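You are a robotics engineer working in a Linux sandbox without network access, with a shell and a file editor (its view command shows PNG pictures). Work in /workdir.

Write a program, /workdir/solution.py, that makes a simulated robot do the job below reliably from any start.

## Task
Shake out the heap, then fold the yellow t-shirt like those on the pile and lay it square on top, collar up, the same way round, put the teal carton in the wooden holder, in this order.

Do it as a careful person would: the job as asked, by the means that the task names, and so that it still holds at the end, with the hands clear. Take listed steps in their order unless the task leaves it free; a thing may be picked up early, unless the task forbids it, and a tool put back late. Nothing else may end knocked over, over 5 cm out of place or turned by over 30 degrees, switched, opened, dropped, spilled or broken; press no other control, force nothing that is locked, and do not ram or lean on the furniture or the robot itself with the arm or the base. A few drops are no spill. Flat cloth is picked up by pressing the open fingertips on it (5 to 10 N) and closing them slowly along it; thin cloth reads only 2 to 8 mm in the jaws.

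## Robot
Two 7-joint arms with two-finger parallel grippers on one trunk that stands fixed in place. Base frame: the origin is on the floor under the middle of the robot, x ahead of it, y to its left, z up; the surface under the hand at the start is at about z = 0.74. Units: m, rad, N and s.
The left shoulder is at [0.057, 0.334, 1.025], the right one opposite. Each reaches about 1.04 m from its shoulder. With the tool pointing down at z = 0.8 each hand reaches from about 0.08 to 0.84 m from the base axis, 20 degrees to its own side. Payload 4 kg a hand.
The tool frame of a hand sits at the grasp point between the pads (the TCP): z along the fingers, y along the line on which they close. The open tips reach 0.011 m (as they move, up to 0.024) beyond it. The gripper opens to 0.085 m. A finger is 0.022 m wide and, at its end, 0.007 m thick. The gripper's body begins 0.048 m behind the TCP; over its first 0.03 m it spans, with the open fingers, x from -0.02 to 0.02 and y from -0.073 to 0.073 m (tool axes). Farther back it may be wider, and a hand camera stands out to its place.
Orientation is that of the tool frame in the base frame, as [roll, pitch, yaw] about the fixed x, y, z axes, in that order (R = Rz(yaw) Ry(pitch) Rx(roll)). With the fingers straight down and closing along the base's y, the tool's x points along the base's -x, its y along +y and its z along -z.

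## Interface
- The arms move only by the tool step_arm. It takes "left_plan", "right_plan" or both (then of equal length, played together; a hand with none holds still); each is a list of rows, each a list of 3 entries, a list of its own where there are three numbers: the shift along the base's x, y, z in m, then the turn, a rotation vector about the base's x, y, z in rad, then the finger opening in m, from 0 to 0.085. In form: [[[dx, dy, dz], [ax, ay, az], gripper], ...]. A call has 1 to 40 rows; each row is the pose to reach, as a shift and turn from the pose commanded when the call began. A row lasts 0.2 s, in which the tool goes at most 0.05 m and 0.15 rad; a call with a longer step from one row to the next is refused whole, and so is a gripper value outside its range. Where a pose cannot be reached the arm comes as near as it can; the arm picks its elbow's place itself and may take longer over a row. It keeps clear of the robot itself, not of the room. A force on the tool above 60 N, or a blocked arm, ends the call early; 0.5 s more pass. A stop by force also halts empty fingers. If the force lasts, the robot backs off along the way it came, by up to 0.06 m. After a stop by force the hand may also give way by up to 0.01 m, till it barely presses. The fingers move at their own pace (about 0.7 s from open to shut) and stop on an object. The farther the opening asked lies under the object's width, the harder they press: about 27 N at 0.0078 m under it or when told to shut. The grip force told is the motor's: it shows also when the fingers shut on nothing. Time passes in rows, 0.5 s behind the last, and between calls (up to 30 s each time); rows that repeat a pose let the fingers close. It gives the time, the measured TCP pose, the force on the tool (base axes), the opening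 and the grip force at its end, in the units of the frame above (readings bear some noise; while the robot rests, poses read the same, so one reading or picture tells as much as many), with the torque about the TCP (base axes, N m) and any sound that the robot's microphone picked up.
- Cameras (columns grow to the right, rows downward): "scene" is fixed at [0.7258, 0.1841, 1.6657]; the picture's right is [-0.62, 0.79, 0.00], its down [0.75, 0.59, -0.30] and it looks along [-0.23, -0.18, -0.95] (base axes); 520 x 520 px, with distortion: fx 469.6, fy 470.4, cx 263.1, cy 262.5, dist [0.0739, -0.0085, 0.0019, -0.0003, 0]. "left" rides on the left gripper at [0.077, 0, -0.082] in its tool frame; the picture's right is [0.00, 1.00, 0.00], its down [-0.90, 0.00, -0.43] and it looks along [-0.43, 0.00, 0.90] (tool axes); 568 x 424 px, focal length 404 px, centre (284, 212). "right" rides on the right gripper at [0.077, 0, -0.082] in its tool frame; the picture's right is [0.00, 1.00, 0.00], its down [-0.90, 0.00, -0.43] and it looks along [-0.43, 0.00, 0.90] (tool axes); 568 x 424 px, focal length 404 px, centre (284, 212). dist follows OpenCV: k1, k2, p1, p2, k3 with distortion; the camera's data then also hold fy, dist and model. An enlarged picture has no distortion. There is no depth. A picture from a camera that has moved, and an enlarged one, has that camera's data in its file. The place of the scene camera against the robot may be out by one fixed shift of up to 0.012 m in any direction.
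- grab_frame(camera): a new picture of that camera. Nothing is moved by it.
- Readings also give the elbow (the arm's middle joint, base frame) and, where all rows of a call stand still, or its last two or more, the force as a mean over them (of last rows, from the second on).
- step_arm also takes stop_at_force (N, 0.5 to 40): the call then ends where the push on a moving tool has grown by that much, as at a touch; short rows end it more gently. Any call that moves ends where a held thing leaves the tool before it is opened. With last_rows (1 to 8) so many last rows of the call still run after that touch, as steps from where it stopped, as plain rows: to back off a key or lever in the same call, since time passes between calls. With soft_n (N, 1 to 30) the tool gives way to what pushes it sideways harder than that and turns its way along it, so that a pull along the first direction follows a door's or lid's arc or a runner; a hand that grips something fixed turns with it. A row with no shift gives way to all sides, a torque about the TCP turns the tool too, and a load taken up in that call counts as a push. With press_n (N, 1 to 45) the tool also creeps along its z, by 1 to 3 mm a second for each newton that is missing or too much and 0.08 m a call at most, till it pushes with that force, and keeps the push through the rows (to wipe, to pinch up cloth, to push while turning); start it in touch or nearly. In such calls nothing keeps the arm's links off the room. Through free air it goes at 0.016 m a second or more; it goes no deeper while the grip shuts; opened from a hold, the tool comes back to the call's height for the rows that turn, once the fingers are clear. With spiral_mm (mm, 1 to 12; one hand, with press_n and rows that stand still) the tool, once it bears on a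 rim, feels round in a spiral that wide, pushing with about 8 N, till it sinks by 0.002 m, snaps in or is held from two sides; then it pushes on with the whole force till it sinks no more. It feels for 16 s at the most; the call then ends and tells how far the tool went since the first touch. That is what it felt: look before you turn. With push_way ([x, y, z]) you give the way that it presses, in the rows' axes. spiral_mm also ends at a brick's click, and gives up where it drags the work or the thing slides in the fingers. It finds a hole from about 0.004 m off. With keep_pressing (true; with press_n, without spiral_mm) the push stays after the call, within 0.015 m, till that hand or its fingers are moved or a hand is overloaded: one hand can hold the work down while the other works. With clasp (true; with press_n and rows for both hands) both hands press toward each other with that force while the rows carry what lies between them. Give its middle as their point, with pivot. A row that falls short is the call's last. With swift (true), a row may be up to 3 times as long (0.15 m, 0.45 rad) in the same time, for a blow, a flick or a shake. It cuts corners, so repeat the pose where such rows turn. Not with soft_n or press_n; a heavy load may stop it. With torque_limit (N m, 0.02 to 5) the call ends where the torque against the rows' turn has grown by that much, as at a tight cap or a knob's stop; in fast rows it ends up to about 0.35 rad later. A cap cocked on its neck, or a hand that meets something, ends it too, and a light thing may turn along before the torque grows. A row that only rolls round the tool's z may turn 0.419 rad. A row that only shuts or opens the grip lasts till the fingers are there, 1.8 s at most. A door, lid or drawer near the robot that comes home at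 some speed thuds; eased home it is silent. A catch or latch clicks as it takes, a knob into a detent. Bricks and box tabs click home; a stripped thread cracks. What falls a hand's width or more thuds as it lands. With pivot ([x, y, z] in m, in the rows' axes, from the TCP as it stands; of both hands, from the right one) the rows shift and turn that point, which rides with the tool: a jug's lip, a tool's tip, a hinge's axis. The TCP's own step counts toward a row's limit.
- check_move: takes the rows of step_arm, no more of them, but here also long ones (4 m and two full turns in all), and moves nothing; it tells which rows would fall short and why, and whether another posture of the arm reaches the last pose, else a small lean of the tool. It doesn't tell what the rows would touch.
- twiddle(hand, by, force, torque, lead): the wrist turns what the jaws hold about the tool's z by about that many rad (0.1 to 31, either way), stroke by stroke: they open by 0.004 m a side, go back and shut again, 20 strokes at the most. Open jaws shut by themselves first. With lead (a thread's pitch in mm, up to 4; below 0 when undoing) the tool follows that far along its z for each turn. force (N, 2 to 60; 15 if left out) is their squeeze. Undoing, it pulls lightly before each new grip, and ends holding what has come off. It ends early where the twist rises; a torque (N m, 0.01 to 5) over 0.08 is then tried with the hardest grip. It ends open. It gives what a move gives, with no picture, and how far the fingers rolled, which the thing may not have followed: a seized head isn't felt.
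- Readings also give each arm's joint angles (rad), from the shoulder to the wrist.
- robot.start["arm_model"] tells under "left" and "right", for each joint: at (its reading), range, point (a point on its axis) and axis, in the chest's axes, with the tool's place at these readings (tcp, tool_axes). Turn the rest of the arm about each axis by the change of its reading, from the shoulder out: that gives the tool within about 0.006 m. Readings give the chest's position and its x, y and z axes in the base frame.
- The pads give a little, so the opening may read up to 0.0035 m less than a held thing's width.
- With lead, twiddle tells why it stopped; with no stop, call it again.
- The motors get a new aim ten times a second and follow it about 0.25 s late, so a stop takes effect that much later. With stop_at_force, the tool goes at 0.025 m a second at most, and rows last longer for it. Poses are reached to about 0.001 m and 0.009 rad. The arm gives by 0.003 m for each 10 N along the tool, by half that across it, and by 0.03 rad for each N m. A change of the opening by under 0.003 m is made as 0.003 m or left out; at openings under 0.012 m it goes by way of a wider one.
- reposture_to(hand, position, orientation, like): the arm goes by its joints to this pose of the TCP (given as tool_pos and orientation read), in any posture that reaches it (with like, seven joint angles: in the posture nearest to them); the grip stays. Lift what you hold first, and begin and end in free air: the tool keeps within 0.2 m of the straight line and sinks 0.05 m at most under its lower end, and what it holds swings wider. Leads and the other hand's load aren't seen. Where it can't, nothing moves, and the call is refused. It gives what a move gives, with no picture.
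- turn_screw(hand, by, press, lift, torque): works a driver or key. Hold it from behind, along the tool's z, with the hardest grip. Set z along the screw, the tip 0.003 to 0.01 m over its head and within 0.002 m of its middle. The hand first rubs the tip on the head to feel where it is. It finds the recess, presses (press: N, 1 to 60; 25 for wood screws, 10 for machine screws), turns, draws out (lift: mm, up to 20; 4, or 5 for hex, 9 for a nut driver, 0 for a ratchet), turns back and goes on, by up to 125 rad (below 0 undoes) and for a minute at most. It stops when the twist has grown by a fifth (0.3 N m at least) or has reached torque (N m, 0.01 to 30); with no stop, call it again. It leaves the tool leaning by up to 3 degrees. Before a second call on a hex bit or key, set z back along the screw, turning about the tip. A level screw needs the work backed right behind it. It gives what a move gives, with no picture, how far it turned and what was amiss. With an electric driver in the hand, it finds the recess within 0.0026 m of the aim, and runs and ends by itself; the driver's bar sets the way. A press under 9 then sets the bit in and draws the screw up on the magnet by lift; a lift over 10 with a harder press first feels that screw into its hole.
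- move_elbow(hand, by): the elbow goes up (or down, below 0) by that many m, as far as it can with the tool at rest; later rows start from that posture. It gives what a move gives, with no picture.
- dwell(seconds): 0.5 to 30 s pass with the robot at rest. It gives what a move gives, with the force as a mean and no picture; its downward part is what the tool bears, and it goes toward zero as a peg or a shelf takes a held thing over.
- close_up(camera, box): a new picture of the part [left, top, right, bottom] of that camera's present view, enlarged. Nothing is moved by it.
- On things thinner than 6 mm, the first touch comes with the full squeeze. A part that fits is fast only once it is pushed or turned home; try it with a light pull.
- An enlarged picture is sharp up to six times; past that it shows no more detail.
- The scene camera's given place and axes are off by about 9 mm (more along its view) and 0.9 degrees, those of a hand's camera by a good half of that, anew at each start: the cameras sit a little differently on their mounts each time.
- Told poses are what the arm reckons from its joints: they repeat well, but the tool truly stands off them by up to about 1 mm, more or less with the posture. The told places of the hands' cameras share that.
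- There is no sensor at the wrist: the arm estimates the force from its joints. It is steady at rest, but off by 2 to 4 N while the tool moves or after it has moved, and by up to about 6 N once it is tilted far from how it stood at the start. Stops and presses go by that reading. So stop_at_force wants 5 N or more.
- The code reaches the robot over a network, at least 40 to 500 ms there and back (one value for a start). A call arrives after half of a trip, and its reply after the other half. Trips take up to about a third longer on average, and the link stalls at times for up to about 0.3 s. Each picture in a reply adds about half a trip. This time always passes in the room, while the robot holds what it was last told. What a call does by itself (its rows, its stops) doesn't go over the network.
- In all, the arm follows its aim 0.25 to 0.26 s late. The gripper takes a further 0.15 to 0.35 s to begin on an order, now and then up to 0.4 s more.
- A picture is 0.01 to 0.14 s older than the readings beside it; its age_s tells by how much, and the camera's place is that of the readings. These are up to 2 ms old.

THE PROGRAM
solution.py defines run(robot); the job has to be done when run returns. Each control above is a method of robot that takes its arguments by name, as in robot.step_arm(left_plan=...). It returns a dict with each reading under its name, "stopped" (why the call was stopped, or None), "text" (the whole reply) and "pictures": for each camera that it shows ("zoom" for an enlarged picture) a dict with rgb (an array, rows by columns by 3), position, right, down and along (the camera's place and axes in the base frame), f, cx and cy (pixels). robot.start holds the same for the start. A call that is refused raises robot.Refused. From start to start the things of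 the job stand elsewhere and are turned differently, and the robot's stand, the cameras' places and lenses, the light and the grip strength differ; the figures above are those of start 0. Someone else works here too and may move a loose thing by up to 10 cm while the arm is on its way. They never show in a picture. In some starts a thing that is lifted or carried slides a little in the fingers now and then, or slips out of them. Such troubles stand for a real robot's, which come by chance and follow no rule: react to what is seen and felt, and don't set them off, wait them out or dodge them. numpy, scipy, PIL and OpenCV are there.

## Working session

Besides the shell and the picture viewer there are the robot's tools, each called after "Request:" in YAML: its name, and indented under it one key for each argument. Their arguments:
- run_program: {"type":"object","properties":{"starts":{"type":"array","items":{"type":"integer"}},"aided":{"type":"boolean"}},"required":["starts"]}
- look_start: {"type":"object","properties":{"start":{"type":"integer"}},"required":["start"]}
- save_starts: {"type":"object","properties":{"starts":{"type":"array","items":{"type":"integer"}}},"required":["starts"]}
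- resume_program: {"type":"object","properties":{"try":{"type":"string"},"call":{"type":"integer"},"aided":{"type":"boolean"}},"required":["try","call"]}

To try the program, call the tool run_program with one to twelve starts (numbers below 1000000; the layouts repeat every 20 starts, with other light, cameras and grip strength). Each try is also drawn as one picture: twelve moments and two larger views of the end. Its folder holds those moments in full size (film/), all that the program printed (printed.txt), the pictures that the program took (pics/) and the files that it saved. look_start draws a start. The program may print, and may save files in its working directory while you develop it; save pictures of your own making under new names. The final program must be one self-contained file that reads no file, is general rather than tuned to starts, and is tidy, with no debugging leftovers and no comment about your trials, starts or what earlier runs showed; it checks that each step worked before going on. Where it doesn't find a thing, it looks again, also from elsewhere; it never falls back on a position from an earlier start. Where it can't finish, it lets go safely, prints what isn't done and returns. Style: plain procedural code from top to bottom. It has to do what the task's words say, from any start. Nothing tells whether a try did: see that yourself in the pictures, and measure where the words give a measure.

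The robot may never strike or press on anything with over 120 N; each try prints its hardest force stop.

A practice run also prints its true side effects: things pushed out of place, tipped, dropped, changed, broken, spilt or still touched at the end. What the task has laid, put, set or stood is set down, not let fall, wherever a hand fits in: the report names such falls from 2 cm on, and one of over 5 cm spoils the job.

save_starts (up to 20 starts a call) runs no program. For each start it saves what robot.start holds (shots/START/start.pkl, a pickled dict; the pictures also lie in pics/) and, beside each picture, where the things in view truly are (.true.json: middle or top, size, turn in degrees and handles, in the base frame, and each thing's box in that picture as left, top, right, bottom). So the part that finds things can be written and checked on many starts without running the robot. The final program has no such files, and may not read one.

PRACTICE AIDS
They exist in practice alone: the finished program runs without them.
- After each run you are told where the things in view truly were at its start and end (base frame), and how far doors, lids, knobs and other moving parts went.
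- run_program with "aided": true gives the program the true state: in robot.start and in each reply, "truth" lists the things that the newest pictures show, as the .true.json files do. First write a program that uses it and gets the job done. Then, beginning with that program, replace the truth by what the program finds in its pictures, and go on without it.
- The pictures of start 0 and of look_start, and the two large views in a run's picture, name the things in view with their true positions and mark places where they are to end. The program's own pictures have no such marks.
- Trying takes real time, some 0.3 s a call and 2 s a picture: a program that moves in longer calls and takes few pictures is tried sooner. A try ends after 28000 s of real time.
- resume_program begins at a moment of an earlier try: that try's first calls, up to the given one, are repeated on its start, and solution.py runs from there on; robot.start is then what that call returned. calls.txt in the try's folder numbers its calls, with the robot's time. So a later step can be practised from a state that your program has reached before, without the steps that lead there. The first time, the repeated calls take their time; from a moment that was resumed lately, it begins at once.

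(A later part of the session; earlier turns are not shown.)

```bash
cd /workdir; cat dev/d_spread.py; cat dev/e17.py; cat dev/e16.py
```

```text
# ---------------------------------------------------------------- shaking the heap out

BODY = np.array([[-0.06, 0.145], [-0.43, 0.145], [-0.43, -0.145], [-0.06, -0.145]])
SLEEVE = np.array([[-0.07, 0.16], [-0.103, 0.226], [-0.176, 0.194], [-0.17, 0.16]])
SLEEVE_TIP = np.array([-0.1, 0.235])
LEAST_PRINT = 0.0003


def look_at_table():
    """Top view and mask of the loose shirt; no mask if it is not on the free part of the table."""
    shot = look_from((0.645, -0.04), 0.62, tilt=0.55)
    view = top_view(shot)
    frame, _, width, _ = bot["pile"]
    found = blobs(yellow(view) & (into_frame(frame, GRID)[..., 1] < -width / 2 - 0.015), 0.008)
    bot['shot'] = shot  #DBG
    return view, found[0] if found else None


def see_shirt():
    mask = look_at_table()[1]
    if mask is None:
        raise Mishap("the shirt is not where it was")
    return mask


def edge_grip(mask, frame, point, angle, side):
    """(spot, way out) on the cloth's edge nearest to a point of the pattern's left half, or its mirror image."""
    out = heading(frame[2] + side * angle)
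    return nearest_edge(mask, from_frame(frame, np.multiply(point, [1, side]))) - 0.01 * out, out


def pair_grips(left, right):
    """The plan to pinch two (spot, way out) with the cameras toward each other."""
    line = bearing(left[0] - right[0])
    if abs(wrap(line - np.pi / 2)) > 1.95:
        return np.inf, None
    line = np.pi / 2 + wrap(line - np.pi / 2)
    return plan_pinch({"left": (*left, line - np.pi), "right": (*right, line)})


def shoulder_grips(mask, frame, turn_over):
    """The plan to take the shirt by its shoulders, so that it is laid with the other or the same face up."""
    return pair_grips(*(edge_grip(mask, frame, (-0.05, 0.15), 0.47, SIDE[hand] * (1 if turn_over else -1))
                        for hand in HANDS))


def side_grips(mask, frame):
    """The plan to take the shirt by a shoulder and the hem below it, which gives it a quarter turn."""
    plans = [pair_grips(edge_grip(mask, frame, (-0.047, 0.14), 0.47, side),
                        edge_grip(mask, frame, (-LENGTH - 0.02, HALF_WIDTH + 0.02), 2.36, side)) for side in (1, -1)]
    return min(plans, key=lambda plan: plan[0])


def corner_grips(mask, dice):
    """The plan to take a crumpled shirt by two neighbouring corners, or a heap by one."""
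    corners = [(point - 0.014 * out, out, share) for point, out, share in hull_corners(mask)]
    plans = []
    if max(np.linalg.norm(a[0] - b[0]) for a in corners for b in corners) > 0.35:
        for a, b in zip(corners, corners[1:] + corners[:1]):
            span = np.linalg.norm(a[0] - b[0])
            merit = 8 * (a[2] + b[2]) + 5 * abs(span - 0.3) + 2 * (max(a[0][0], b[0][0]) < 0.6) + dice()
            if 0.2 < span < 0.44:
                plans += [(merit + 0.2 * cost, poses) for cost, poses in (pair_grips(a[:2], b[:2]), pair_grips(b[:2], a[:2]))]
    for corner, hand in itertools.product(corners, HANDS):
        cost, poses = plan_pinch({hand: corner[:2]})
        plans.append((20 + 10 * corner[2] + 0.2 * cost + 2 * (hand == "left") + dice(), poses))
    return min(plans, key=lambda plan: plan[0])


def choose_grips(mask, frame, overlap, front_up, dice):
    """Where to take the shirt next, on the way to its lying flat, face down, with the collar toward the robot."""
    collar, misfit = (frame, 0) if overlap > 0.85 else find_shoulders(mask)
    log('CHOOSE overlap %.2f misfit %.4f front %d' % (overlap, misfit, front_up), np.round(frame, 2), np.round(collar, 2))  #DBG
    poses = None
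    if misfit < 0.0047:
        poses = shoulder_grips(mask, collar, front_up)[1]
        bot['kind'] = 'sh'  #DBG
    if poses is None and overlap > 0.76:
        poses = side_grips(mask, frame)[1]
        bot['kind'] = 'side'  #DBG
    if poses is None and misfit < 0.0047:
        poses = shoulder_grips(mask, collar, not front_up)[1]
        bot['kind'] = 'wrong'  #DBG
    if poses is None: bot['kind'] = 'hull'  #DBG
    return poses or corner_grips(mask, dice)[1]


def ready_frame(mask):
    """The frame of a shirt that lies open with its collar out and toward the robot, else None."""
    frame, _ = fit_pattern(mask, [np.pi])
    collar, misfit = find_shoulders(mask)
    along, across = into_frame(frame, collar[:2])
    beyond = edge_distance(filled(from_frame(frame, PATTERN)))[mask].max()
    log('READY angle %.2f body %.3f misfit %.4f along %.3f across %.3f turn %.2f beyond %.3f' % (wrap(frame[2] - np.pi), covered(mask, frame, BODY), misfit, along, across, wrap(collar[2] - frame[2]), beyond))  #DBG
    if (abs(wrap(frame[2] - np.pi)) < 0.25 and covered(mask, frame, BODY) > 0.96 and beyond < 0.04
            and misfit < 0.0045 and abs(along) < 0.025 and abs(across) < 0.02):
        return np.append(from_frame(frame, [along, across / 2]), frame[2])
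    return None


def spread_shirt():
    """Shake the shirt out and lay it down until it lies open and face down with the collar toward the robot."""
    for lay in range(14):
        view, mask = look_at_table()
        if mask is None:
            take_off_pile()
            continue
        frame, overlap = fit_pattern(mask, np.arange(8) * np.pi / 4)
        front_up = area(printed(view, mask)) > LEAST_PRINT
        ready = ready_frame(mask) if overlap > 0.8 and not front_up else None
        if ready is not None:
            show('flat', ready)  #DBG
            return mask, ready
        poses = choose_grips(mask, frame, overlap, front_up, lambda: bot["dice"].uniform(0, 0.3 * lay))
        dump('lay_' + bot['kind'], bot['shot'], view, [np.array([p[0][:2] + TIP * p[1][:2, 2], p[0][:2] + TIP * p[1][:2, 2] + (0.04 if h == 'left' else 0.015) * heading(p[2])]) for h, p in (poses or {}).items()])  #DBG
        pinch(poses)
        if len(poses) == 2:
            lay_out(poses)
        else:
            trail_out(*poses)
    raise Mishap("the shirt does not lie open")


def flip_sleeves(mask, frame, hands):
    """Lift sleeves that lie tucked in and set them down moving inward, so that their ends trail out."""
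    inward = {hand: heading(frame[2] + SIDE[hand] * np.pi / 2) for hand in hands}
    _, poses = plan_pinch({hand: (*edge_grip(mask, frame, (-0.057, 0.16), 0.5, -SIDE[hand]), SIDE[hand] * np.pi / 2)
                           for hand in hands})
    pinch(poses)
    path = ((0.005, 0.015, 0.06), (0.02, 0.02, 0.105), (0.02, 0.02, 0.105), (0.015, 0.035, 0.08), (0.005, 0.075, 0.025))
    carry({hand: [holding(at(held(hand)[:2] - back * heading(frame[2]) + across * inward[hand], height), poses[hand][1])
                  for back, across, height in path] for hand in hands}, pace=0.025)
    let_go({hand: -0.01 * inward[hand] for hand in hands})


def pull_sleeves(mask, frame, hands):
    """Draw the sleeves out flat by their tips."""
    spots, targets = {}, {}
    for hand in hands:
        out = heading(frame[2] - SIDE[hand] * 1.35)
        upper = mask & (into_frame(frame, GRID)[..., 0] > -0.22)
        spots[hand] = farthest(upper, out) - 0.01 * out, out
        targets[hand] = from_frame(frame, SLEEVE_TIP * [1, -SIDE[hand]]) - 0.005 * out
    _, poses = plan_pinch(spots)
    pinch(poses)
    carry({hand: [holding(at(spot, 0.015), poses[hand][1]) for spot in (held(hand), targets[hand])] for hand in hands},
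          pace=0.015)
    let_go({hand: 0.02 * spots[hand][1] for hand in hands})


def smooth_sleeves(mask, frame):
    for _ in range(2):
        tucked = [hand for hand in HANDS if covered(mask, frame, SLEEVE * [1, -SIDE[hand]]) < 0.85]
        log('SLEEVES', [covered(mask, frame, SLEEVE * [1, -SIDE[hand]]) for hand in HANDS])  #DBG
        if not tucked:
            break
        flip_sleeves(mask, frame, tucked)
        mask = see_shirt()
        show('flip', frame)  #DBG
        pull_sleeves(mask, frame, tucked)
        mask = see_shirt()
        show('pull', frame)  #DBG
        frame = ready_frame(mask)
        if frame is None:
            raise Mishap("the shirt got out of shape")
    return mask, frame


def show(name, frame=None, marks=None):  #DBG
    dump(name, bot['shot'], top_view(bot['shot']), marks or ([] if frame is None else [from_frame(frame, PATTERN)[[0, 2, 4, 5, 6, 7, 9, 10, 11, 12, 14]][k] for k in range(11)]))  #DBG

def pull_hem(mask, frame):
    pinch_far_corners(mask, wrap(frame[2] + np.pi), 0.014)
    carry({hand: [holding(at(spot, 0.015), attitude(hand)) for spot in (held(hand), from_frame(frame, [-LENGTH, -SIDE[hand] * 0.146]))] for hand in HANDS}, pace=0.015)
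    let_go({hand: 0.015 * heading(frame[2] + np.pi) for hand in HANDS})

def run(robot):
    begin(robot)
    bot['pile'] = np.array([0.651, 0.442, -0.1]), 0.222, 0.186, 0.051
    mask = see_shirt()
    frame = fit_pattern(mask, [np.pi])[0]
    frame[:2] = find_shoulders(mask)[0][:2]
    pull_hem(mask, frame)
    mask = see_shirt()
    frame = ready_frame(mask)
    show('flat', frame)
    mask = fold_shirt(mask, frame)
    carry_to_pile(mask)
    survey_pile([(0.61, 0.3)])
    log(bot['truth']['yellow t-shirt'])

def run(robot):
    begin(robot)
    bot['pile'] = np.array([0.651, 0.442, -0.1]), 0.222, 0.186, 0.051
    mask = see_shirt()
    frame = ready_frame(mask)
    show('flat', frame)
    mask, frame = smooth_sleeves(mask, frame)
    mask = fold_shirt(mask, frame)
    carry_to_pile(mask)
    survey_pile([(0.61, 0.3)])
```

```bash
cd /workdir; cat dev/e_fold.py dev/f_carton.py; cat dev/mk.sh dev/r.sh dev/dry.sh
```

```text
# ---------------------------------------------------------------- folding

FOLD_ROLL = 0.008


def arc(start, end, rise, landing, count=7):
    """(share, point) on the way of an edge that is folded over from one spot to another."""
    for share in np.linspace(0, 1, count)[1:]:
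        height = rise * np.linalg.norm(end - start) * np.sin(np.pi * share) + landing * share
        yield share, at(start + (0.25 - 0.25 * np.cos(np.pi * share) + 0.5 * share) * (end - start), height)


def fold_edge(hand, edge, out, target):
    """Pinch the cloth at a place on its edge and lay that edge over onto the target."""
    way = unit(target - edge)
    _, poses = plan_pinch({hand: (edge - 0.008 * out, out)})
    pinch(poses)
    carry({hand: [holding(point, aim(poses[hand][2], 0.6 * share, bearing(-way)))
                  for share, point in arc(held(hand)[:2], target - 0.012 * way, 0.4, 0.015)]}, pace=0.03)
    let_go({hand: 0.025 * way})


def fold_sides(mask, frame, width):
    """Fold each side onto the back, first at the sleeve, then at the hem."""
    mirror = width - FOLD_ROLL
    lines = [from_frame(frame, [[0, s * width / 2], [-0.44, s * width / 2]]) for s in (1, -1)]  #DBG
    for hand in HANDS:
        side = -SIDE[hand]
        out, corner_out = (heading(frame[2] + side * angle) for angle in (np.pi / 2, 2.2))
        along, across = into_frame(frame, farthest(mask, corner_out))
        hem_target = from_frame(frame, [along, side * mirror - across])
        cuff = nearest_edge(mask, from_frame(frame, [-0.128, side * 0.235]))
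        along, across = into_frame(frame, cuff)
        fold_edge(hand, cuff, out, from_frame(frame, [along, side * mirror - across]))
        mask = see_shirt()
        show('sleeve', marks=lines)  #DBG
        lower = mask & (into_frame(frame, GRID)[..., 0] < -0.3)
        fold_edge(hand, farthest(lower, heading(frame[2] + side * 1.9)), corner_out, hem_target)
        mask = see_shirt()
        show('side', marks=lines)  #DBG
    return mask


def pinch_far_corners(mask, angle, inset):
    spots = {}
    for hand in HANDS:
        out = heading(angle + SIDE[hand] * np.pi / 4)
        spots[hand] = farthest(mask, out) - inset * out, out, angle - SIDE[hand] * np.pi / 4
    pinch(plan_pinch(spots)[1])


def flipping(hand, angle, share, tilt=0.9):
    """Tool axes of a hand that carries a far corner over to the near end, so that it trails the cloth at the last."""
    toward = angle - SIDE[hand] * np.pi / 4
    return aim(toward - SIDE[hand] * share * np.pi / 2, 0.4 + share * (tilt - 0.4), toward)


def fold_hem(mask, angle, length):
    """Lay the hem over toward the collar, so that the shirt comes to this length."""
    frame, whole, _ = box_frame(mask, angle)
    pinch_far_corners(mask, frame[2], 0.016)
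    paths = {}
    for hand in HANDS:
        start = held(hand)[:2]
        along, across = into_frame(frame, start)
        end = from_frame(frame, [2 * length - whole - along + 0.015, across])
        paths[hand] = [holding(point, flipping(hand, frame[2], share, 0.8)) for share, point in arc(start, end, 0.36, 0.035, 9)]
    carry(paths, pace=0.035)
    let_go({hand: 0.03 * heading(frame[2] + SIDE[hand] * 0.75 * np.pi) for hand in HANDS})


def fold_shirt(mask, frame):
    _, length, width, _ = bot["pile"]
    mask = fold_sides(mask, frame, width)
    log('STRIP', box_frame(mask, frame[2] + np.pi))  #DBG
    fold_hem(mask, wrap(frame[2] + np.pi), length)
    mask = see_shirt()
    show('folded')  #DBG
    log('FOLDED', box_frame(mask, 0), bot['truth'].get('yellow t-shirt'))  #DBG
    return mask


# ---------------------------------------------------------------- the pile

def height_of(shots, mask):
    """The height at which two pictures agree best over a part of the top view."""
    reds = [cv2.GaussianBlur(shot["rgb"][..., 0].astype(np.float32), (0, 0), 1) for shot in shots]

    def agreement(height):
        points = np.column_stack([GRID[mask], np.full(mask.sum(), TABLE + height)])
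        return np.corrcoef([ndimage.map_coordinates(red, project(shot, points)[::-1], order=1)
                            for red, shot in zip(reds, shots)])[0, 1]

    return max(np.arange(0.01, 0.15, 0.001), key=agreement)


def pile_mask(view):
    """The stack of cloth on the blue board."""
    board = blobs(cv2.morphologyEx(board_blue(view).astype(np.uint8), cv2.MORPH_CLOSE, disc(0.02)), 0.01)
    if not board:
        return None
    on_board = filled(cv2.convexHull(outline(board[0]).astype(np.float32))[:, 0])
    stacks = [mask for mask in blobs(yellow(view), 0.02) if on_board[mask].mean() > 0.6]
    return stacks[0] if stacks else None


def survey_pile(spots):
    """(frame, length, width, height) of the pile, the frame pointing toward the collar, and its top view and mask."""
    for spot in spots:
        shots = [look_from(spot, 0.5)]
        mask = pile_mask(top_view(shots[0], 0.04))
        if mask is None:
            continue
        shots.append(look_from(GRID[mask].mean(axis=0) - [0.03, 0], 0.5))
        height = height_of(shots, cv2.erode(mask.astype(np.uint8), disc(0.03)) > 0)
        view = top_view(shots[1], height - 0.008)
        mask = pile_mask(view)
        if mask is not None and printed(view, mask).any():
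            found = box_frame(mask, bearing(GRID[mask].mean(axis=0) - GRID[printed(view, mask)].mean(axis=0)))
            dump('pile', shots[1], view, [from_frame(p[0], rectangle(*p[1:3])[[0, 1, 2, 3, 0]]) for p in [bot.get('pile', found)]], pile=1, other=shots[0])  #DBG
            log('PILE', found, height, bot['truth'].get('folded yellow t-shirt'))  #DBG
            return (*found, height), view, mask
    raise Failed("the pile is nowhere to be seen")


def carry_to_pile(mask):
    """Take the folded shirt by the corners of its fold, let it hang, and lay it on the pile collar first."""
    pile, _, _, top = bot["pile"]
    frame, length, _ = box_frame(mask, 0.0)
    pinch_far_corners(mask, frame[2], 0.016)
    half, end = np.linalg.norm(held("left") - held("right")) / 2, length / 2

    def stations(frame, path):
        return {hand: [holding(at(from_frame(frame, [along, SIDE[hand] * half]), height), flipping(hand, frame[2], share))
                       for along, height, share in path] for hand in HANDS}

    carry(stations(frame, [(end - 0.03, 0.06, 0.1), (end - 0.08, 0.15, 0.3), (end - 0.15, 0.22, 0.5),
                           (end - 0.16, top + length + 0.03, 0.5)]), pace=0.03)
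    carry(stations(pile, [(end - 0.01, top + length + 0.03, 0.5)]), pace=0.03, rest=3)
    carry(stations(pile, [(end - 0.01, top + length - 0.03, 0.5), (0, top + end + 0.01, 0.75),
                          (-end + 0.03, top + 0.045, 1), (-end + 0.01, top + 0.02, 1)]), pace=0.02)
    let_go({hand: 0.035 * heading(pile[2] + SIDE[hand] * 0.75 * np.pi) for hand in HANDS})


def take_off_pile():
    raise Failed("the shirt is nowhere to be seen")


# ---------------------------------------------------------------- the carton

BOARD, HOLDER_FLOOR, HOLDER_RIM, HOLDER_WALL, CARTON_HEIGHT = 0.009, 0.013, 0.027, 0.006, 0.028
GRIP_DEPTH = 0.014
LOOKOUTS = ((0.61, 0.3), (0.6, 0.44), (0.6, 0.12), (0.74, 0.3))


def teal(view):
    hue, saturation, value = hsv(view)
    coloured = (hue > 165) & (hue < 199) & (saturation > 0.16)
    strong = cv2.morphologyEx((coloured & (saturation > 0.35)).astype(np.uint8), cv2.MORPH_OPEN, disc(0.002))
    return coloured | ((value > 1.12) & (cv2.dilate(strong, disc(0.04)) > 0))


def wooden(view):
    hue, saturation, _ = hsv(view)
    return (hue > 12) & (hue < 39) & (saturation > 0.22) & (saturation < 0.66)


def board_blue(view):
    hue, saturation, _ = hsv(view)
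    return (hue > 200) & (hue < 230) & (saturation > 0.13)


def find_box(shot, colour, low, high, shortest, longest):
    """(frame, length, width) of an upright box of this colour between two heights, or None."""
    masks = [ndimage.binary_fill_holes(cv2.morphologyEx(colour(top_view(shot, height)).astype(np.uint8),
                                                        cv2.MORPH_CLOSE, disc(0.004))) for height in (low, high)]
    for mask in blobs(cv2.morphologyEx((masks[0] & masks[1]).astype(np.uint8), cv2.MORPH_OPEN, disc(0.006)), 0.001):
        frame, length, width = box_frame(mask, 0.0)
        if width > length:
            frame, length, width = box_frame(mask, np.pi / 2)
        if shortest < length < longest and 1.3 < length / width < 2.8 and area(mask) > 0.88 * length * width:
            return frame, length, width
    return None


def find_holder(shot):
    return find_box(shot, wooden, BOARD, HOLDER_RIM, 0.09, 0.14)


def find_carton(shot):
    """(frame, length, width, height of its foot) of the carton, or None."""
    found = find_box(shot, teal, BOARD + 0.01, CARTON_HEIGHT, 0.05, 0.085)
    if found is None:
        return None
    around = from_frame(found[0], along_edges(rectangle(found[1] + 0.03, found[2] + 0.03)))
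    foot = BOARD if sample(board_blue(top_view(shot, BOARD)), around).mean() > 0.3 else 0.0
    found = find_box(shot, teal, foot, foot + CARTON_HEIGHT, 0.05, 0.085)
    return found and (*found, foot)


def search(find, name):
    """Look for a thing from one place after the other."""
    for spot in LOOKOUTS:
        shot = look_from(spot, 0.48)
        found = find(shot)
        dump('look', shot, top_view(shot, 0.03), [from_frame(found[0], rectangle(*found[1:3])[[0, 1, 2, 3, 0]])] if found else [], pile=1)  #DBG
        if found:
            return found
    raise Failed(f"the {name} is nowhere to be seen")


def over_box(frame, height, crosswise, opening=None):
    """The station with the fingertips at this height over a box, the jaws closing on its ends or its sides."""
    axes = aim(wrap(frame[2] + (0 if crosswise else np.pi / 2) + 0.8, np.pi) - 0.8)
    return at(frame, height + (0.018 if crosswise else 0.013)), axes, opening


def take_carton(carton, crosswise):
    """Grip the carton after a last look from just above it; gives its width in the jaws, or None."""
    for _ in range(4):
        move({"left": over_box(carton[0], 0.125, crosswise, OPEN)}, pace=0.09, rest=1)
        shot = picture()
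        before, carton = carton, find_carton(shot)
        dump('look', shot, top_view(shot, 0.037), [from_frame(carton[0], rectangle(*carton[1:3])[[0, 1, 2, 3, 0]])] if carton else [], pile=1)  #DBG
        log('CARTON', before, carton, bot['truth'].get('teal carton'))  #DBG
        if carton is None:
            return None
        if np.linalg.norm(carton[0][:2] - before[0][:2]) < 0.02:
            break
    frame, length, width, foot = carton
    span, top = width if crosswise else length, foot + CARTON_HEIGHT
    move({"left": over_box(frame, top + 0.012, crosswise, min(span + 0.02, OPEN))})
    if not move({"left": over_box(frame, top - GRIP_DEPTH, crosswise)}, pace=0.005, stop_at_force=8):
        move({"left": (None, None, span - 0.01)})
        if abs(jaws("left") - span) < 0.007:
            return jaws("left")
    move({"left": (None, None, OPEN)})
    shift(["left"], 0.1 * UP)
    return None


def set_carton_down(holder, crosswise, span):
    """Carry the gripped carton to the holder and let it go once it stands."""
    tips = CARTON_HEIGHT - GRIP_DEPTH
    shift(["left"], 0.035 * UP, pace=0.02)
    move({"left": over_box(holder, HOLDER_RIM + tips + 0.017, crosswise)}, pace=0.03)
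    if jaws("left") > span - 0.003:
        move({"left": over_box(holder, HOLDER_FLOOR + tips - 0.004, crosswise)}, pace=0.003, stop_at_force=5)
    move({"left": (None, None, min(span + 0.012, OPEN))})
    shift(["left"], 0.1 * UP)


def stow_carton():
    for attempt in range(7):
        holder, length, width = search(find_holder, "holder")
        carton = find_carton(picture()) or search(find_carton, "carton")
        log('HOLDER', holder, length, width, bot['truth'].get('wooden holder'), carton)  #DBG
        corners_in_holder = into_frame(holder, from_frame(carton[0], rectangle(*carton[1:3])))
        if np.all(abs(corners_in_holder) < np.array([length, width]) / 2 - HOLDER_WALL + 0.002):
            return
        ends = from_frame(carton[0], [[way * (carton[1] / 2 + 0.012), 0] for way in (-1, 1)])
        hemmed_in = np.all(abs(into_frame(holder, ends)) < np.array([length, width]) / 2 + 0.01, axis=1).any()
        crosswise = hemmed_in != (attempt in (3, 4))
        span = take_carton(carton, crosswise)
        if span:
            set_carton_down(holder, crosswise, span)
    raise Failed("the carton will not go into the holder")
#!/bin/bash
cd /workdir; cat dev/[a-h]_*.py "$@" > solution.py
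#!/bin/bash
# usage: r.sh width [pattern]  : montage + short log of the last run
cd /workdir; date; d=$(ls -d runs/* | tail -1); n=$(basename $d | cut -c1-3); python3 dev/grid.py $n "${2:-^[0-9]}" ${1:-400}
grep -v -e '^  rows' -e 'e0.00[0-9] r0.0[0-3].*\] $' -e '^DUMP.*mid' $d/log.txt | sed "s/np.float64//g; s/array//g; s/\([0-9]\.[0-9][0-9][0-9][0-9]\)[0-9]*/\1/g; s/{'own_corners.*'lies_open'/open/" | cut -c1-260; tail -3 $d/calls.txt | head -1; tail -3 $d/printed.txt
#!/bin/bash
cd /workdir; python3 dev/fake.py "$@" 2>&1 | tail -4; grep -v '^  [lr] t' /tmp/fake/log.txt | sed 's/^  rows [0-9]* gap//' | tr '\n' ' ' | sed 's/DUMP/\nDUMP/g; s/np.float64//g; s/array//g; s/\([0-9]\.[0-9][0-9][0-9]\)[0-9]*/\1/g' | cut -c1-250
```

```bash
cd /workdir; ls runs; cat runs/020_start4/calls.txt | tail -30; cat runs/020_start4/log.txt | cut -c1-220 | tail -40; cat dev/fake.py; cat dev/grid.py; cat dev/lib.py
```

```text
002_start0
003_start0
004_start0
004_start13
004_start15
004_start5
005_start15
006_start15
007_start15
008_start15
009_start0
009_start1
009_start11
009_start14
009_start2
009_start3
009_start4
009_start5
009_start6
009_start7
009_start8
009_start9
010_start8
011_start8
012_start8
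013_start4
014_start4
015_start4
016_start1
016_start10
016_start13
016_start16
016_start17
016_start18
016_start19
016_start2
016_start3
016_start5
016_start7
016_start9
017_start1
017_start11
017_start12
017_start14
017_start15
017_start17
017_start19
017_start2
017_start4
017_start6
017_start8
017_start9
018_start4
019_start4
020_start4
87 214.8 s step_arm
88 215.2 s grab_frame
89 217.8 s step_arm
90 219.2 s step_arm
91 225.2 s step_arm
92 227.6 s step_arm
93 229.7 s step_arm
94 231.1 s step_arm
95 233.6 s step_arm
96 235.0 s step_arm
97 235.3 s grab_frame
98 238.6 s step_arm
99 240.0 s step_arm
100 242.0 s step_arm
101 243.8 s step_arm
102 246.3 s step_arm
103 247.8 s step_arm
104 251.0 s step_arm
105 251.3 s grab_frame
106 254.1 s step_arm
107 255.5 s step_arm
108 257.3 s step_arm
109 261.7 s step_arm
110 263.3 s step_arm
111 265.6 s step_arm
112 268.6 s step_arm
113 268.9 s grab_frame
114 272.0 s step_arm
115 273.6 s step_arm
116 275.4 s step_arm
  l t=242.0 w6 [0.852 0.09  0.768] e0.002 r0.01 0.0019 [-0.8, -2.5, 7.5] [0.3, 1.3, 0.5, 0.7, -0.9, 0.9, 0.9] 
  r t=242.0 w6 [ 0.873 -0.184  0.768] e0.003 r0.02 0.0027 [1.8, 1.3, 7.8] [-0.0, 1.4, -0.5, 0.5, 0.2, 0.9, 0.6] 
  rows 5 gap 0.179
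  l t=243.8 w6 [0.892 0.113 0.769] e0.004 r0.02 0.0019 [-3.0, -4.0, 3.3] [0.3, 1.4, 0.5, 0.5, -0.9, 0.9, 0.8] 
  r t=243.8 w6 [ 0.916 -0.188  0.769] e0.004 r0.02 0.0027 [0.6, 3.0, 2.7] [-0.0, 1.4, -0.5, 0.4, 0.2, 0.8, 0.7] 
  rows 1 gap 0.212
  l t=246.3 w8 [0.892 0.11  0.769] e0.005 r0.02 0.0297 [-1.1, 0.7, 0.2] [0.3, 1.4, 0.5, 0.5, -0.9, 0.9, 0.8] 
  r t=246.3 w8 [ 0.916 -0.186  0.769] e0.005 r0.03 0.0297 [2.7, -1.1, 1.5] [-0.0, 1.4, -0.5, 0.4, 0.2, 0.8, 0.7] 
  rows 3 gap 0.212
  l t=247.8 w3 [0.906 0.119 0.845] e0.007 r0.02 0.0297 [-1.0, -0.9, 0.1] [0.3, 1.3, 0.5, 0.5, -0.8, 0.9, 0.8] 
  r t=247.8 w3 [ 0.931 -0.19   0.847] e0.004 r0.02 0.0297 [1.0, -2.1, 2.0] [-0.0, 1.3, -0.5, 0.4, 0.2, 0.9, 0.6] 
  rows 9 gap 0.187
  l t=251.0 w2 [ 0.554 -0.036  1.244] e0.007 r0.01 0.0853 [-1.8, 0.7, 0.1] [1.2, 0.6, 1.1, 0.7, -0.4, 1.6, -0.4] 
  r t=251.0 w2 [ 0.518 -0.352  1.026] e0.005 r0.02 0.0853 [1.0, -1.2, 1.7] [-0.3, 0.3, -0.3, 1.6, 0.1, 1.1, -0.0] 
READY angle 0.07 body 0.989 misfit 0.0019 along -0.005 across -0.007 turn -0.03 beyond 0.019
DUMP 01_flat {'own_corners': [[0.908, 0.102, 0.753], [0.932, -0.199, 0.745], [0.597, -0.304, 0.747], [0.596, 0.164, 0.758]], 'neck': [0.515, -0.076, 0.742], 'lies_open': 0.93, 'top_z': 0.762}
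  rows 7 gap 0.187
  l t=254.1 w1 [0.621 0.169 0.826] e0.007 r0.02 0.0348 [-1.1, 0.4, -1.0] [0.6, 1.0, 0.8, 1.3, -0.7, 1.2, 0.1] 
  r t=254.1 w1 [ 0.519 -0.352  1.026] e0.005 r0.02 0.0853 [0.1, -0.9, 2.0] [-0.3, 0.3, -0.3, 1.6, 0.1, 1.1, -0.0] 
  rows 3 gap 0.399
  l t=255.5 w2 [0.622 0.169 0.765] e0.003 r0.02 0.0351 [-2.0, 0.0, 8.5] [0.6, 1.0, 0.7, 1.3, -0.7, 1.1, 0.1] 
  rows 2 gap 0.399
  l t=257.3 w6 [0.622 0.168 0.766] e0.002 r0.01 0.0016 [0.0, -0.7, 8.3] [0.6, 1.0, 0.7, 1.3, -0.7, 1.1, 0.1] 
  rows 18 gap 0.038
  l t=261.7 w13 [ 0.634 -0.109  0.772] e0.002 r0.02 0.0016 [-2.8, 0.9, 2.2] [1.0, 1.4, 0.9, 0.6, -0.5, 1.3, -0.6] 
  rows 1 gap 0.038
  l t=263.3 w5 [ 0.633 -0.109  0.772] e0.002 r0.02 0.0305 [-2.2, 0.9, 1.5] [1.0, 1.4, 0.9, 0.6, -0.5, 1.3, -0.6] 
  rows 3 gap 0.022
  l t=265.6 w4 [ 0.634 -0.133  0.85 ] e0.004 r0.02 0.0305 [-0.5, 0.4, 1.2] [1.0, 1.3, 0.9, 0.6, -0.5, 1.4, -0.6] 
  rows 7 gap 0.034
  l t=268.6 w3 [ 0.555 -0.039  1.248] e0.003 r0.02 0.0853 [-1.7, -0.3, 0.9] [1.2, 0.6, 1.1, 0.7, -0.4, 1.6, -0.5] 
  r t=268.6 w3 [ 0.519 -0.352  1.026] e0.005 r0.02 0.0853 [-0.3, 0.0, 1.5] [-0.3, 0.3, -0.3, 1.6, 0.1, 1.1, -0.0] 
DUMP 02_sleeve {'own_corners': [[0.92, 0.071, 0.75], [0.932, -0.199, 0.745], [0.597, -0.304, 0.747], [0.619, -0.108, 0.755]], 'neck': [0.516, -0.075, 0.742], 'lies_open': 0.78, 'top_z': 0.767}
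  rows 8 gap 0.187
  l t=272.0 w4 [0.913 0.087 0.846] e0.012 r0.01 0.0348 [-2.5, -2.1, 4.2] [0.3, 1.2, 0.5, 0.6, -1.0, 0.8, 0.8] 
  r t=272.0 w4 [ 0.518 -0.352  1.026] e0.005 r0.02 0.0853 [-0.1, -0.5, 2.1] [-0.3, 0.3, -0.3, 1.6, 0.1, 1.1, -0.0] the arm fell short
  rows 3 gap 0.455
  l t=273.6 w4 [0.913 0.093 0.768] e0.003 r0.01 0.0351 [-2.1, 0.0, 10.5] [0.3, 1.3, 0.4, 0.7, -1.0, 0.7, 0.9] 
  rows 2 gap 0.456
  l t=275.4 w8 [0.912 0.092 0.768] e0.002 r0.01 0.0 [-1.0, -0.9, 7.4] [0.3, 1.3, 0.4, 0.7, -1.0, 0.6, 0.9] 
"""kinematics-free stand-in to catch plain errors: poses are reached exactly, pictures are stored ones"""
import json, glob, pickle, sys, os, numpy as np, time
from scipy.spatial.transform import Rotation as Rot
class Fake:
    class Refused(Exception): pass
    def __init__(s, shots):
        s.start = pickle.load(open('/workdir/shots/0/start.pkl', 'rb')); s.r = dict(s.start); s.shots = shots; s.k = 0
    def reposture_to(s, hand, position, orientation, like=None):
        s.r[hand + '_tool_pos'] = position; s.r[hand + '_orientation'] = orientation; return dict(s.r)
    def step_arm(s, left_plan=None, right_plan=None, swift=False, **k):
        for h, pl in (('left', left_plan), ('right', right_plan)):
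            if pl is None: continue
            assert 1 <= len(pl) <= 40
            p, R = np.zeros(3), Rot.identity()
            for d, a, g in pl:
                assert np.linalg.norm(d - p) <= (0.15 if swift else 0.05) + 1e-9, (d, p)
                assert (Rot.from_rotvec(a) * R.inv()).magnitude() <= (0.45 if swift else 0.15)
                assert 0 <= g <= 0.085
                p, R = np.array(d), Rot.from_rotvec(a)
            if 'stop_at_force' in k: p = p * 0.1; s.r['stopped'] = 'touch'
            else: s.r['stopped'] = None
            s.r[h + '_tool_pos'] = (s.r[h + '_tool_pos'] + p).tolist()
            s.r[h + '_orientation'] = (R * Rot.from_euler('xyz', s.r[h + '_orientation'])).as_euler('xyz').tolist()
            s.r[h + '_opening'] = max(g, 0.003)
        s.r['time'] += 0.2 * len(left_plan or right_plan) + 0.5
        return dict(s.r)
    def dwell(s, seconds): return dict(s.r)
    def grab_frame(s, camera):
        if camera == 'scene': return dict(s.r, pictures=s.start['pictures'], truth=json.load(open(glob.glob('/workdir/shots/0/pics/*scene.true.json')[0]))['things'])
        s.k += 1
        return dict(s.r, pictures={camera: s.shots[min(s.k - 1, len(s.shots) - 1)]})
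    def close_up(s, camera, box): return dict(s.r, pictures={'zoom': s.shots[min(max(s.k - 1, 0), len(s.shots) - 1)]})
def load(f):
    d = pickle.load(open(f, 'rb'))
    return d['shot'] if isinstance(d, dict) else d[0]
if __name__ == '__main__':
    shots = [load(f) for f in sys.argv[1:]]
    os.makedirs('/tmp/fake', exist_ok=True); os.chdir('/tmp/fake'); sys.path.insert(0, '/workdir')
    import solution
    t = time.time(); solution.run(Fake(shots)); print('ok', time.time() - t)
import sys,glob,os,cv2,numpy as np,re
run=sys.argv[1]; pat=sys.argv[2]; w=int(sys.argv[3]) if len(sys.argv)>3 else 260
only=sys.argv[4].split(',') if len(sys.argv)>4 else None
rows=[]
for d in sorted(glob.glob(f'/workdir/runs/{run}_start*'),key=lambda s:int(s.split('start')[1])):
    if only and d.split('start')[1] not in only: continue
    fs=[f for f in sorted(glob.glob(d+'/*.png'),key=os.path.basename) if re.search(pat,os.path.basename(f))]
    ims=[]
    for f in fs:
        i=cv2.imread(f); h=int(w*310/340); k=min(w/i.shape[1],h/i.shape[0]); i=cv2.resize(i,None,fx=k,fy=k,interpolation=cv2.INTER_AREA if k<1 else cv2.INTER_CUBIC)
        c=np.zeros((h,w,3),np.uint8); c[:i.shape[0],:i.shape[1]]=i[:h,:w]
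        cv2.putText(c,d.split('start')[1]+' '+os.path.basename(f)[:-4],(2,h-4),0,0.42,(0,0,255),1); ims.append(c)
    if ims: rows.append(ims)
n=max(map(len,rows)); per=max(1,2000//(n*w)) 
if n*w>2000:
    c=2000//w; rows=[r[i:i+c] for r in rows for i in range(0,len(r),c)]; n=c
R=[np.hstack(r+[np.zeros_like(r[0])]*(n-len(r))) for r in rows]
while len(R)%per: R.append(np.zeros_like(R[0]))
cv2.imwrite('/workdir/view/m.jpg',np.vstack([np.hstack(R[i:i+per]) for i in range(0,len(R),per)]),[cv2.IMWRITE_JPEG_QUALITY,90])
import os,sys,glob,pickle
_cwd=os.getcwd(); os.makedirs('/tmp/fake',exist_ok=True); os.chdir('/tmp/fake')
exec(''.join(open(f).read() for f in sorted(glob.glob('/workdir/dev/[a-h]_*.py'))))
os.chdir(_cwd)
def load(f):
    d=pickle.load(open(f,'rb'))
    if isinstance(d,dict) and 'shot' in d and 'axes' not in d['shot']: d['shot']['axes']=np.column_stack([d['shot'][k] for k in ('right','down','along')])
    return d
def bgr(view): return np.clip(view[:,:,::-1]*215,0,255).astype(np.uint8).copy()
def mont(ims,c,name='/workdir/view/m.jpg'):
    ims=list(ims)
    while len(ims)%c: ims.append(ims[0]*0)
    cv2.imwrite(name,np.vstack([np.hstack(ims[i:i+c]) for i in range(0,len(ims),c)]),[cv2.IMWRITE_JPEG_QUALITY,90])
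```

```bash
cd /workdir; ls runs/020_start4; bash dev/r.sh 500
```

```text
01_flat.pkl
01_flat.png
02_sleeve.pkl
02_sleeve.png
calls.txt
film
film.png
log.txt
pics
printed.txt
solution.py
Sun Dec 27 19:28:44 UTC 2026
  l t=238.6 w2 [0.856 0.087 0.849] e0.015 r0.02 0.0351 [-2.8, -0.2, 3.4] [0.3, 1.2, 0.5, 0.6, -0.8, 1.0, 0.8] 
  r t=238.6 w2 [ 0.88  -0.185  0.851] e0.017 r0.02 0.0351 [1.5, -0.8, 7.7] [-0.0, 1.3, -0.5, 0.5, 0.2, 1.0, 0.6] the arm fell short
READY angle 0.07 body 0.989 misfit 0.0019 along -0.005 across -0.007 turn -0.03 beyond 0.019
DUMP 01_flat open: 0.93, 'top_z': 0.762}
DUMP 02_sleeve open: 0.78, 'top_z': 0.767}
  l t=272.0 w4 [0.913 0.087 0.846] e0.012 r0.01 0.0348 [-2.5, -2.1, 4.2] [0.3, 1.2, 0.5, 0.6, -1.0, 0.8, 0.8] 
  r t=272.0 w4 [ 0.518 -0.352  1.026] e0.005 r0.02 0.0853 [-0.1, -0.5, 2.1] [-0.3, 0.3, -0.3, 1.6, 0.1, 1.1, -0.0] the arm fell short
114 272.0 s step_arm
  File "solution.py", line 434, in carry
    raise Mishap("the cloth slipped")
<run_path>.Mishap: the cloth slipped
```

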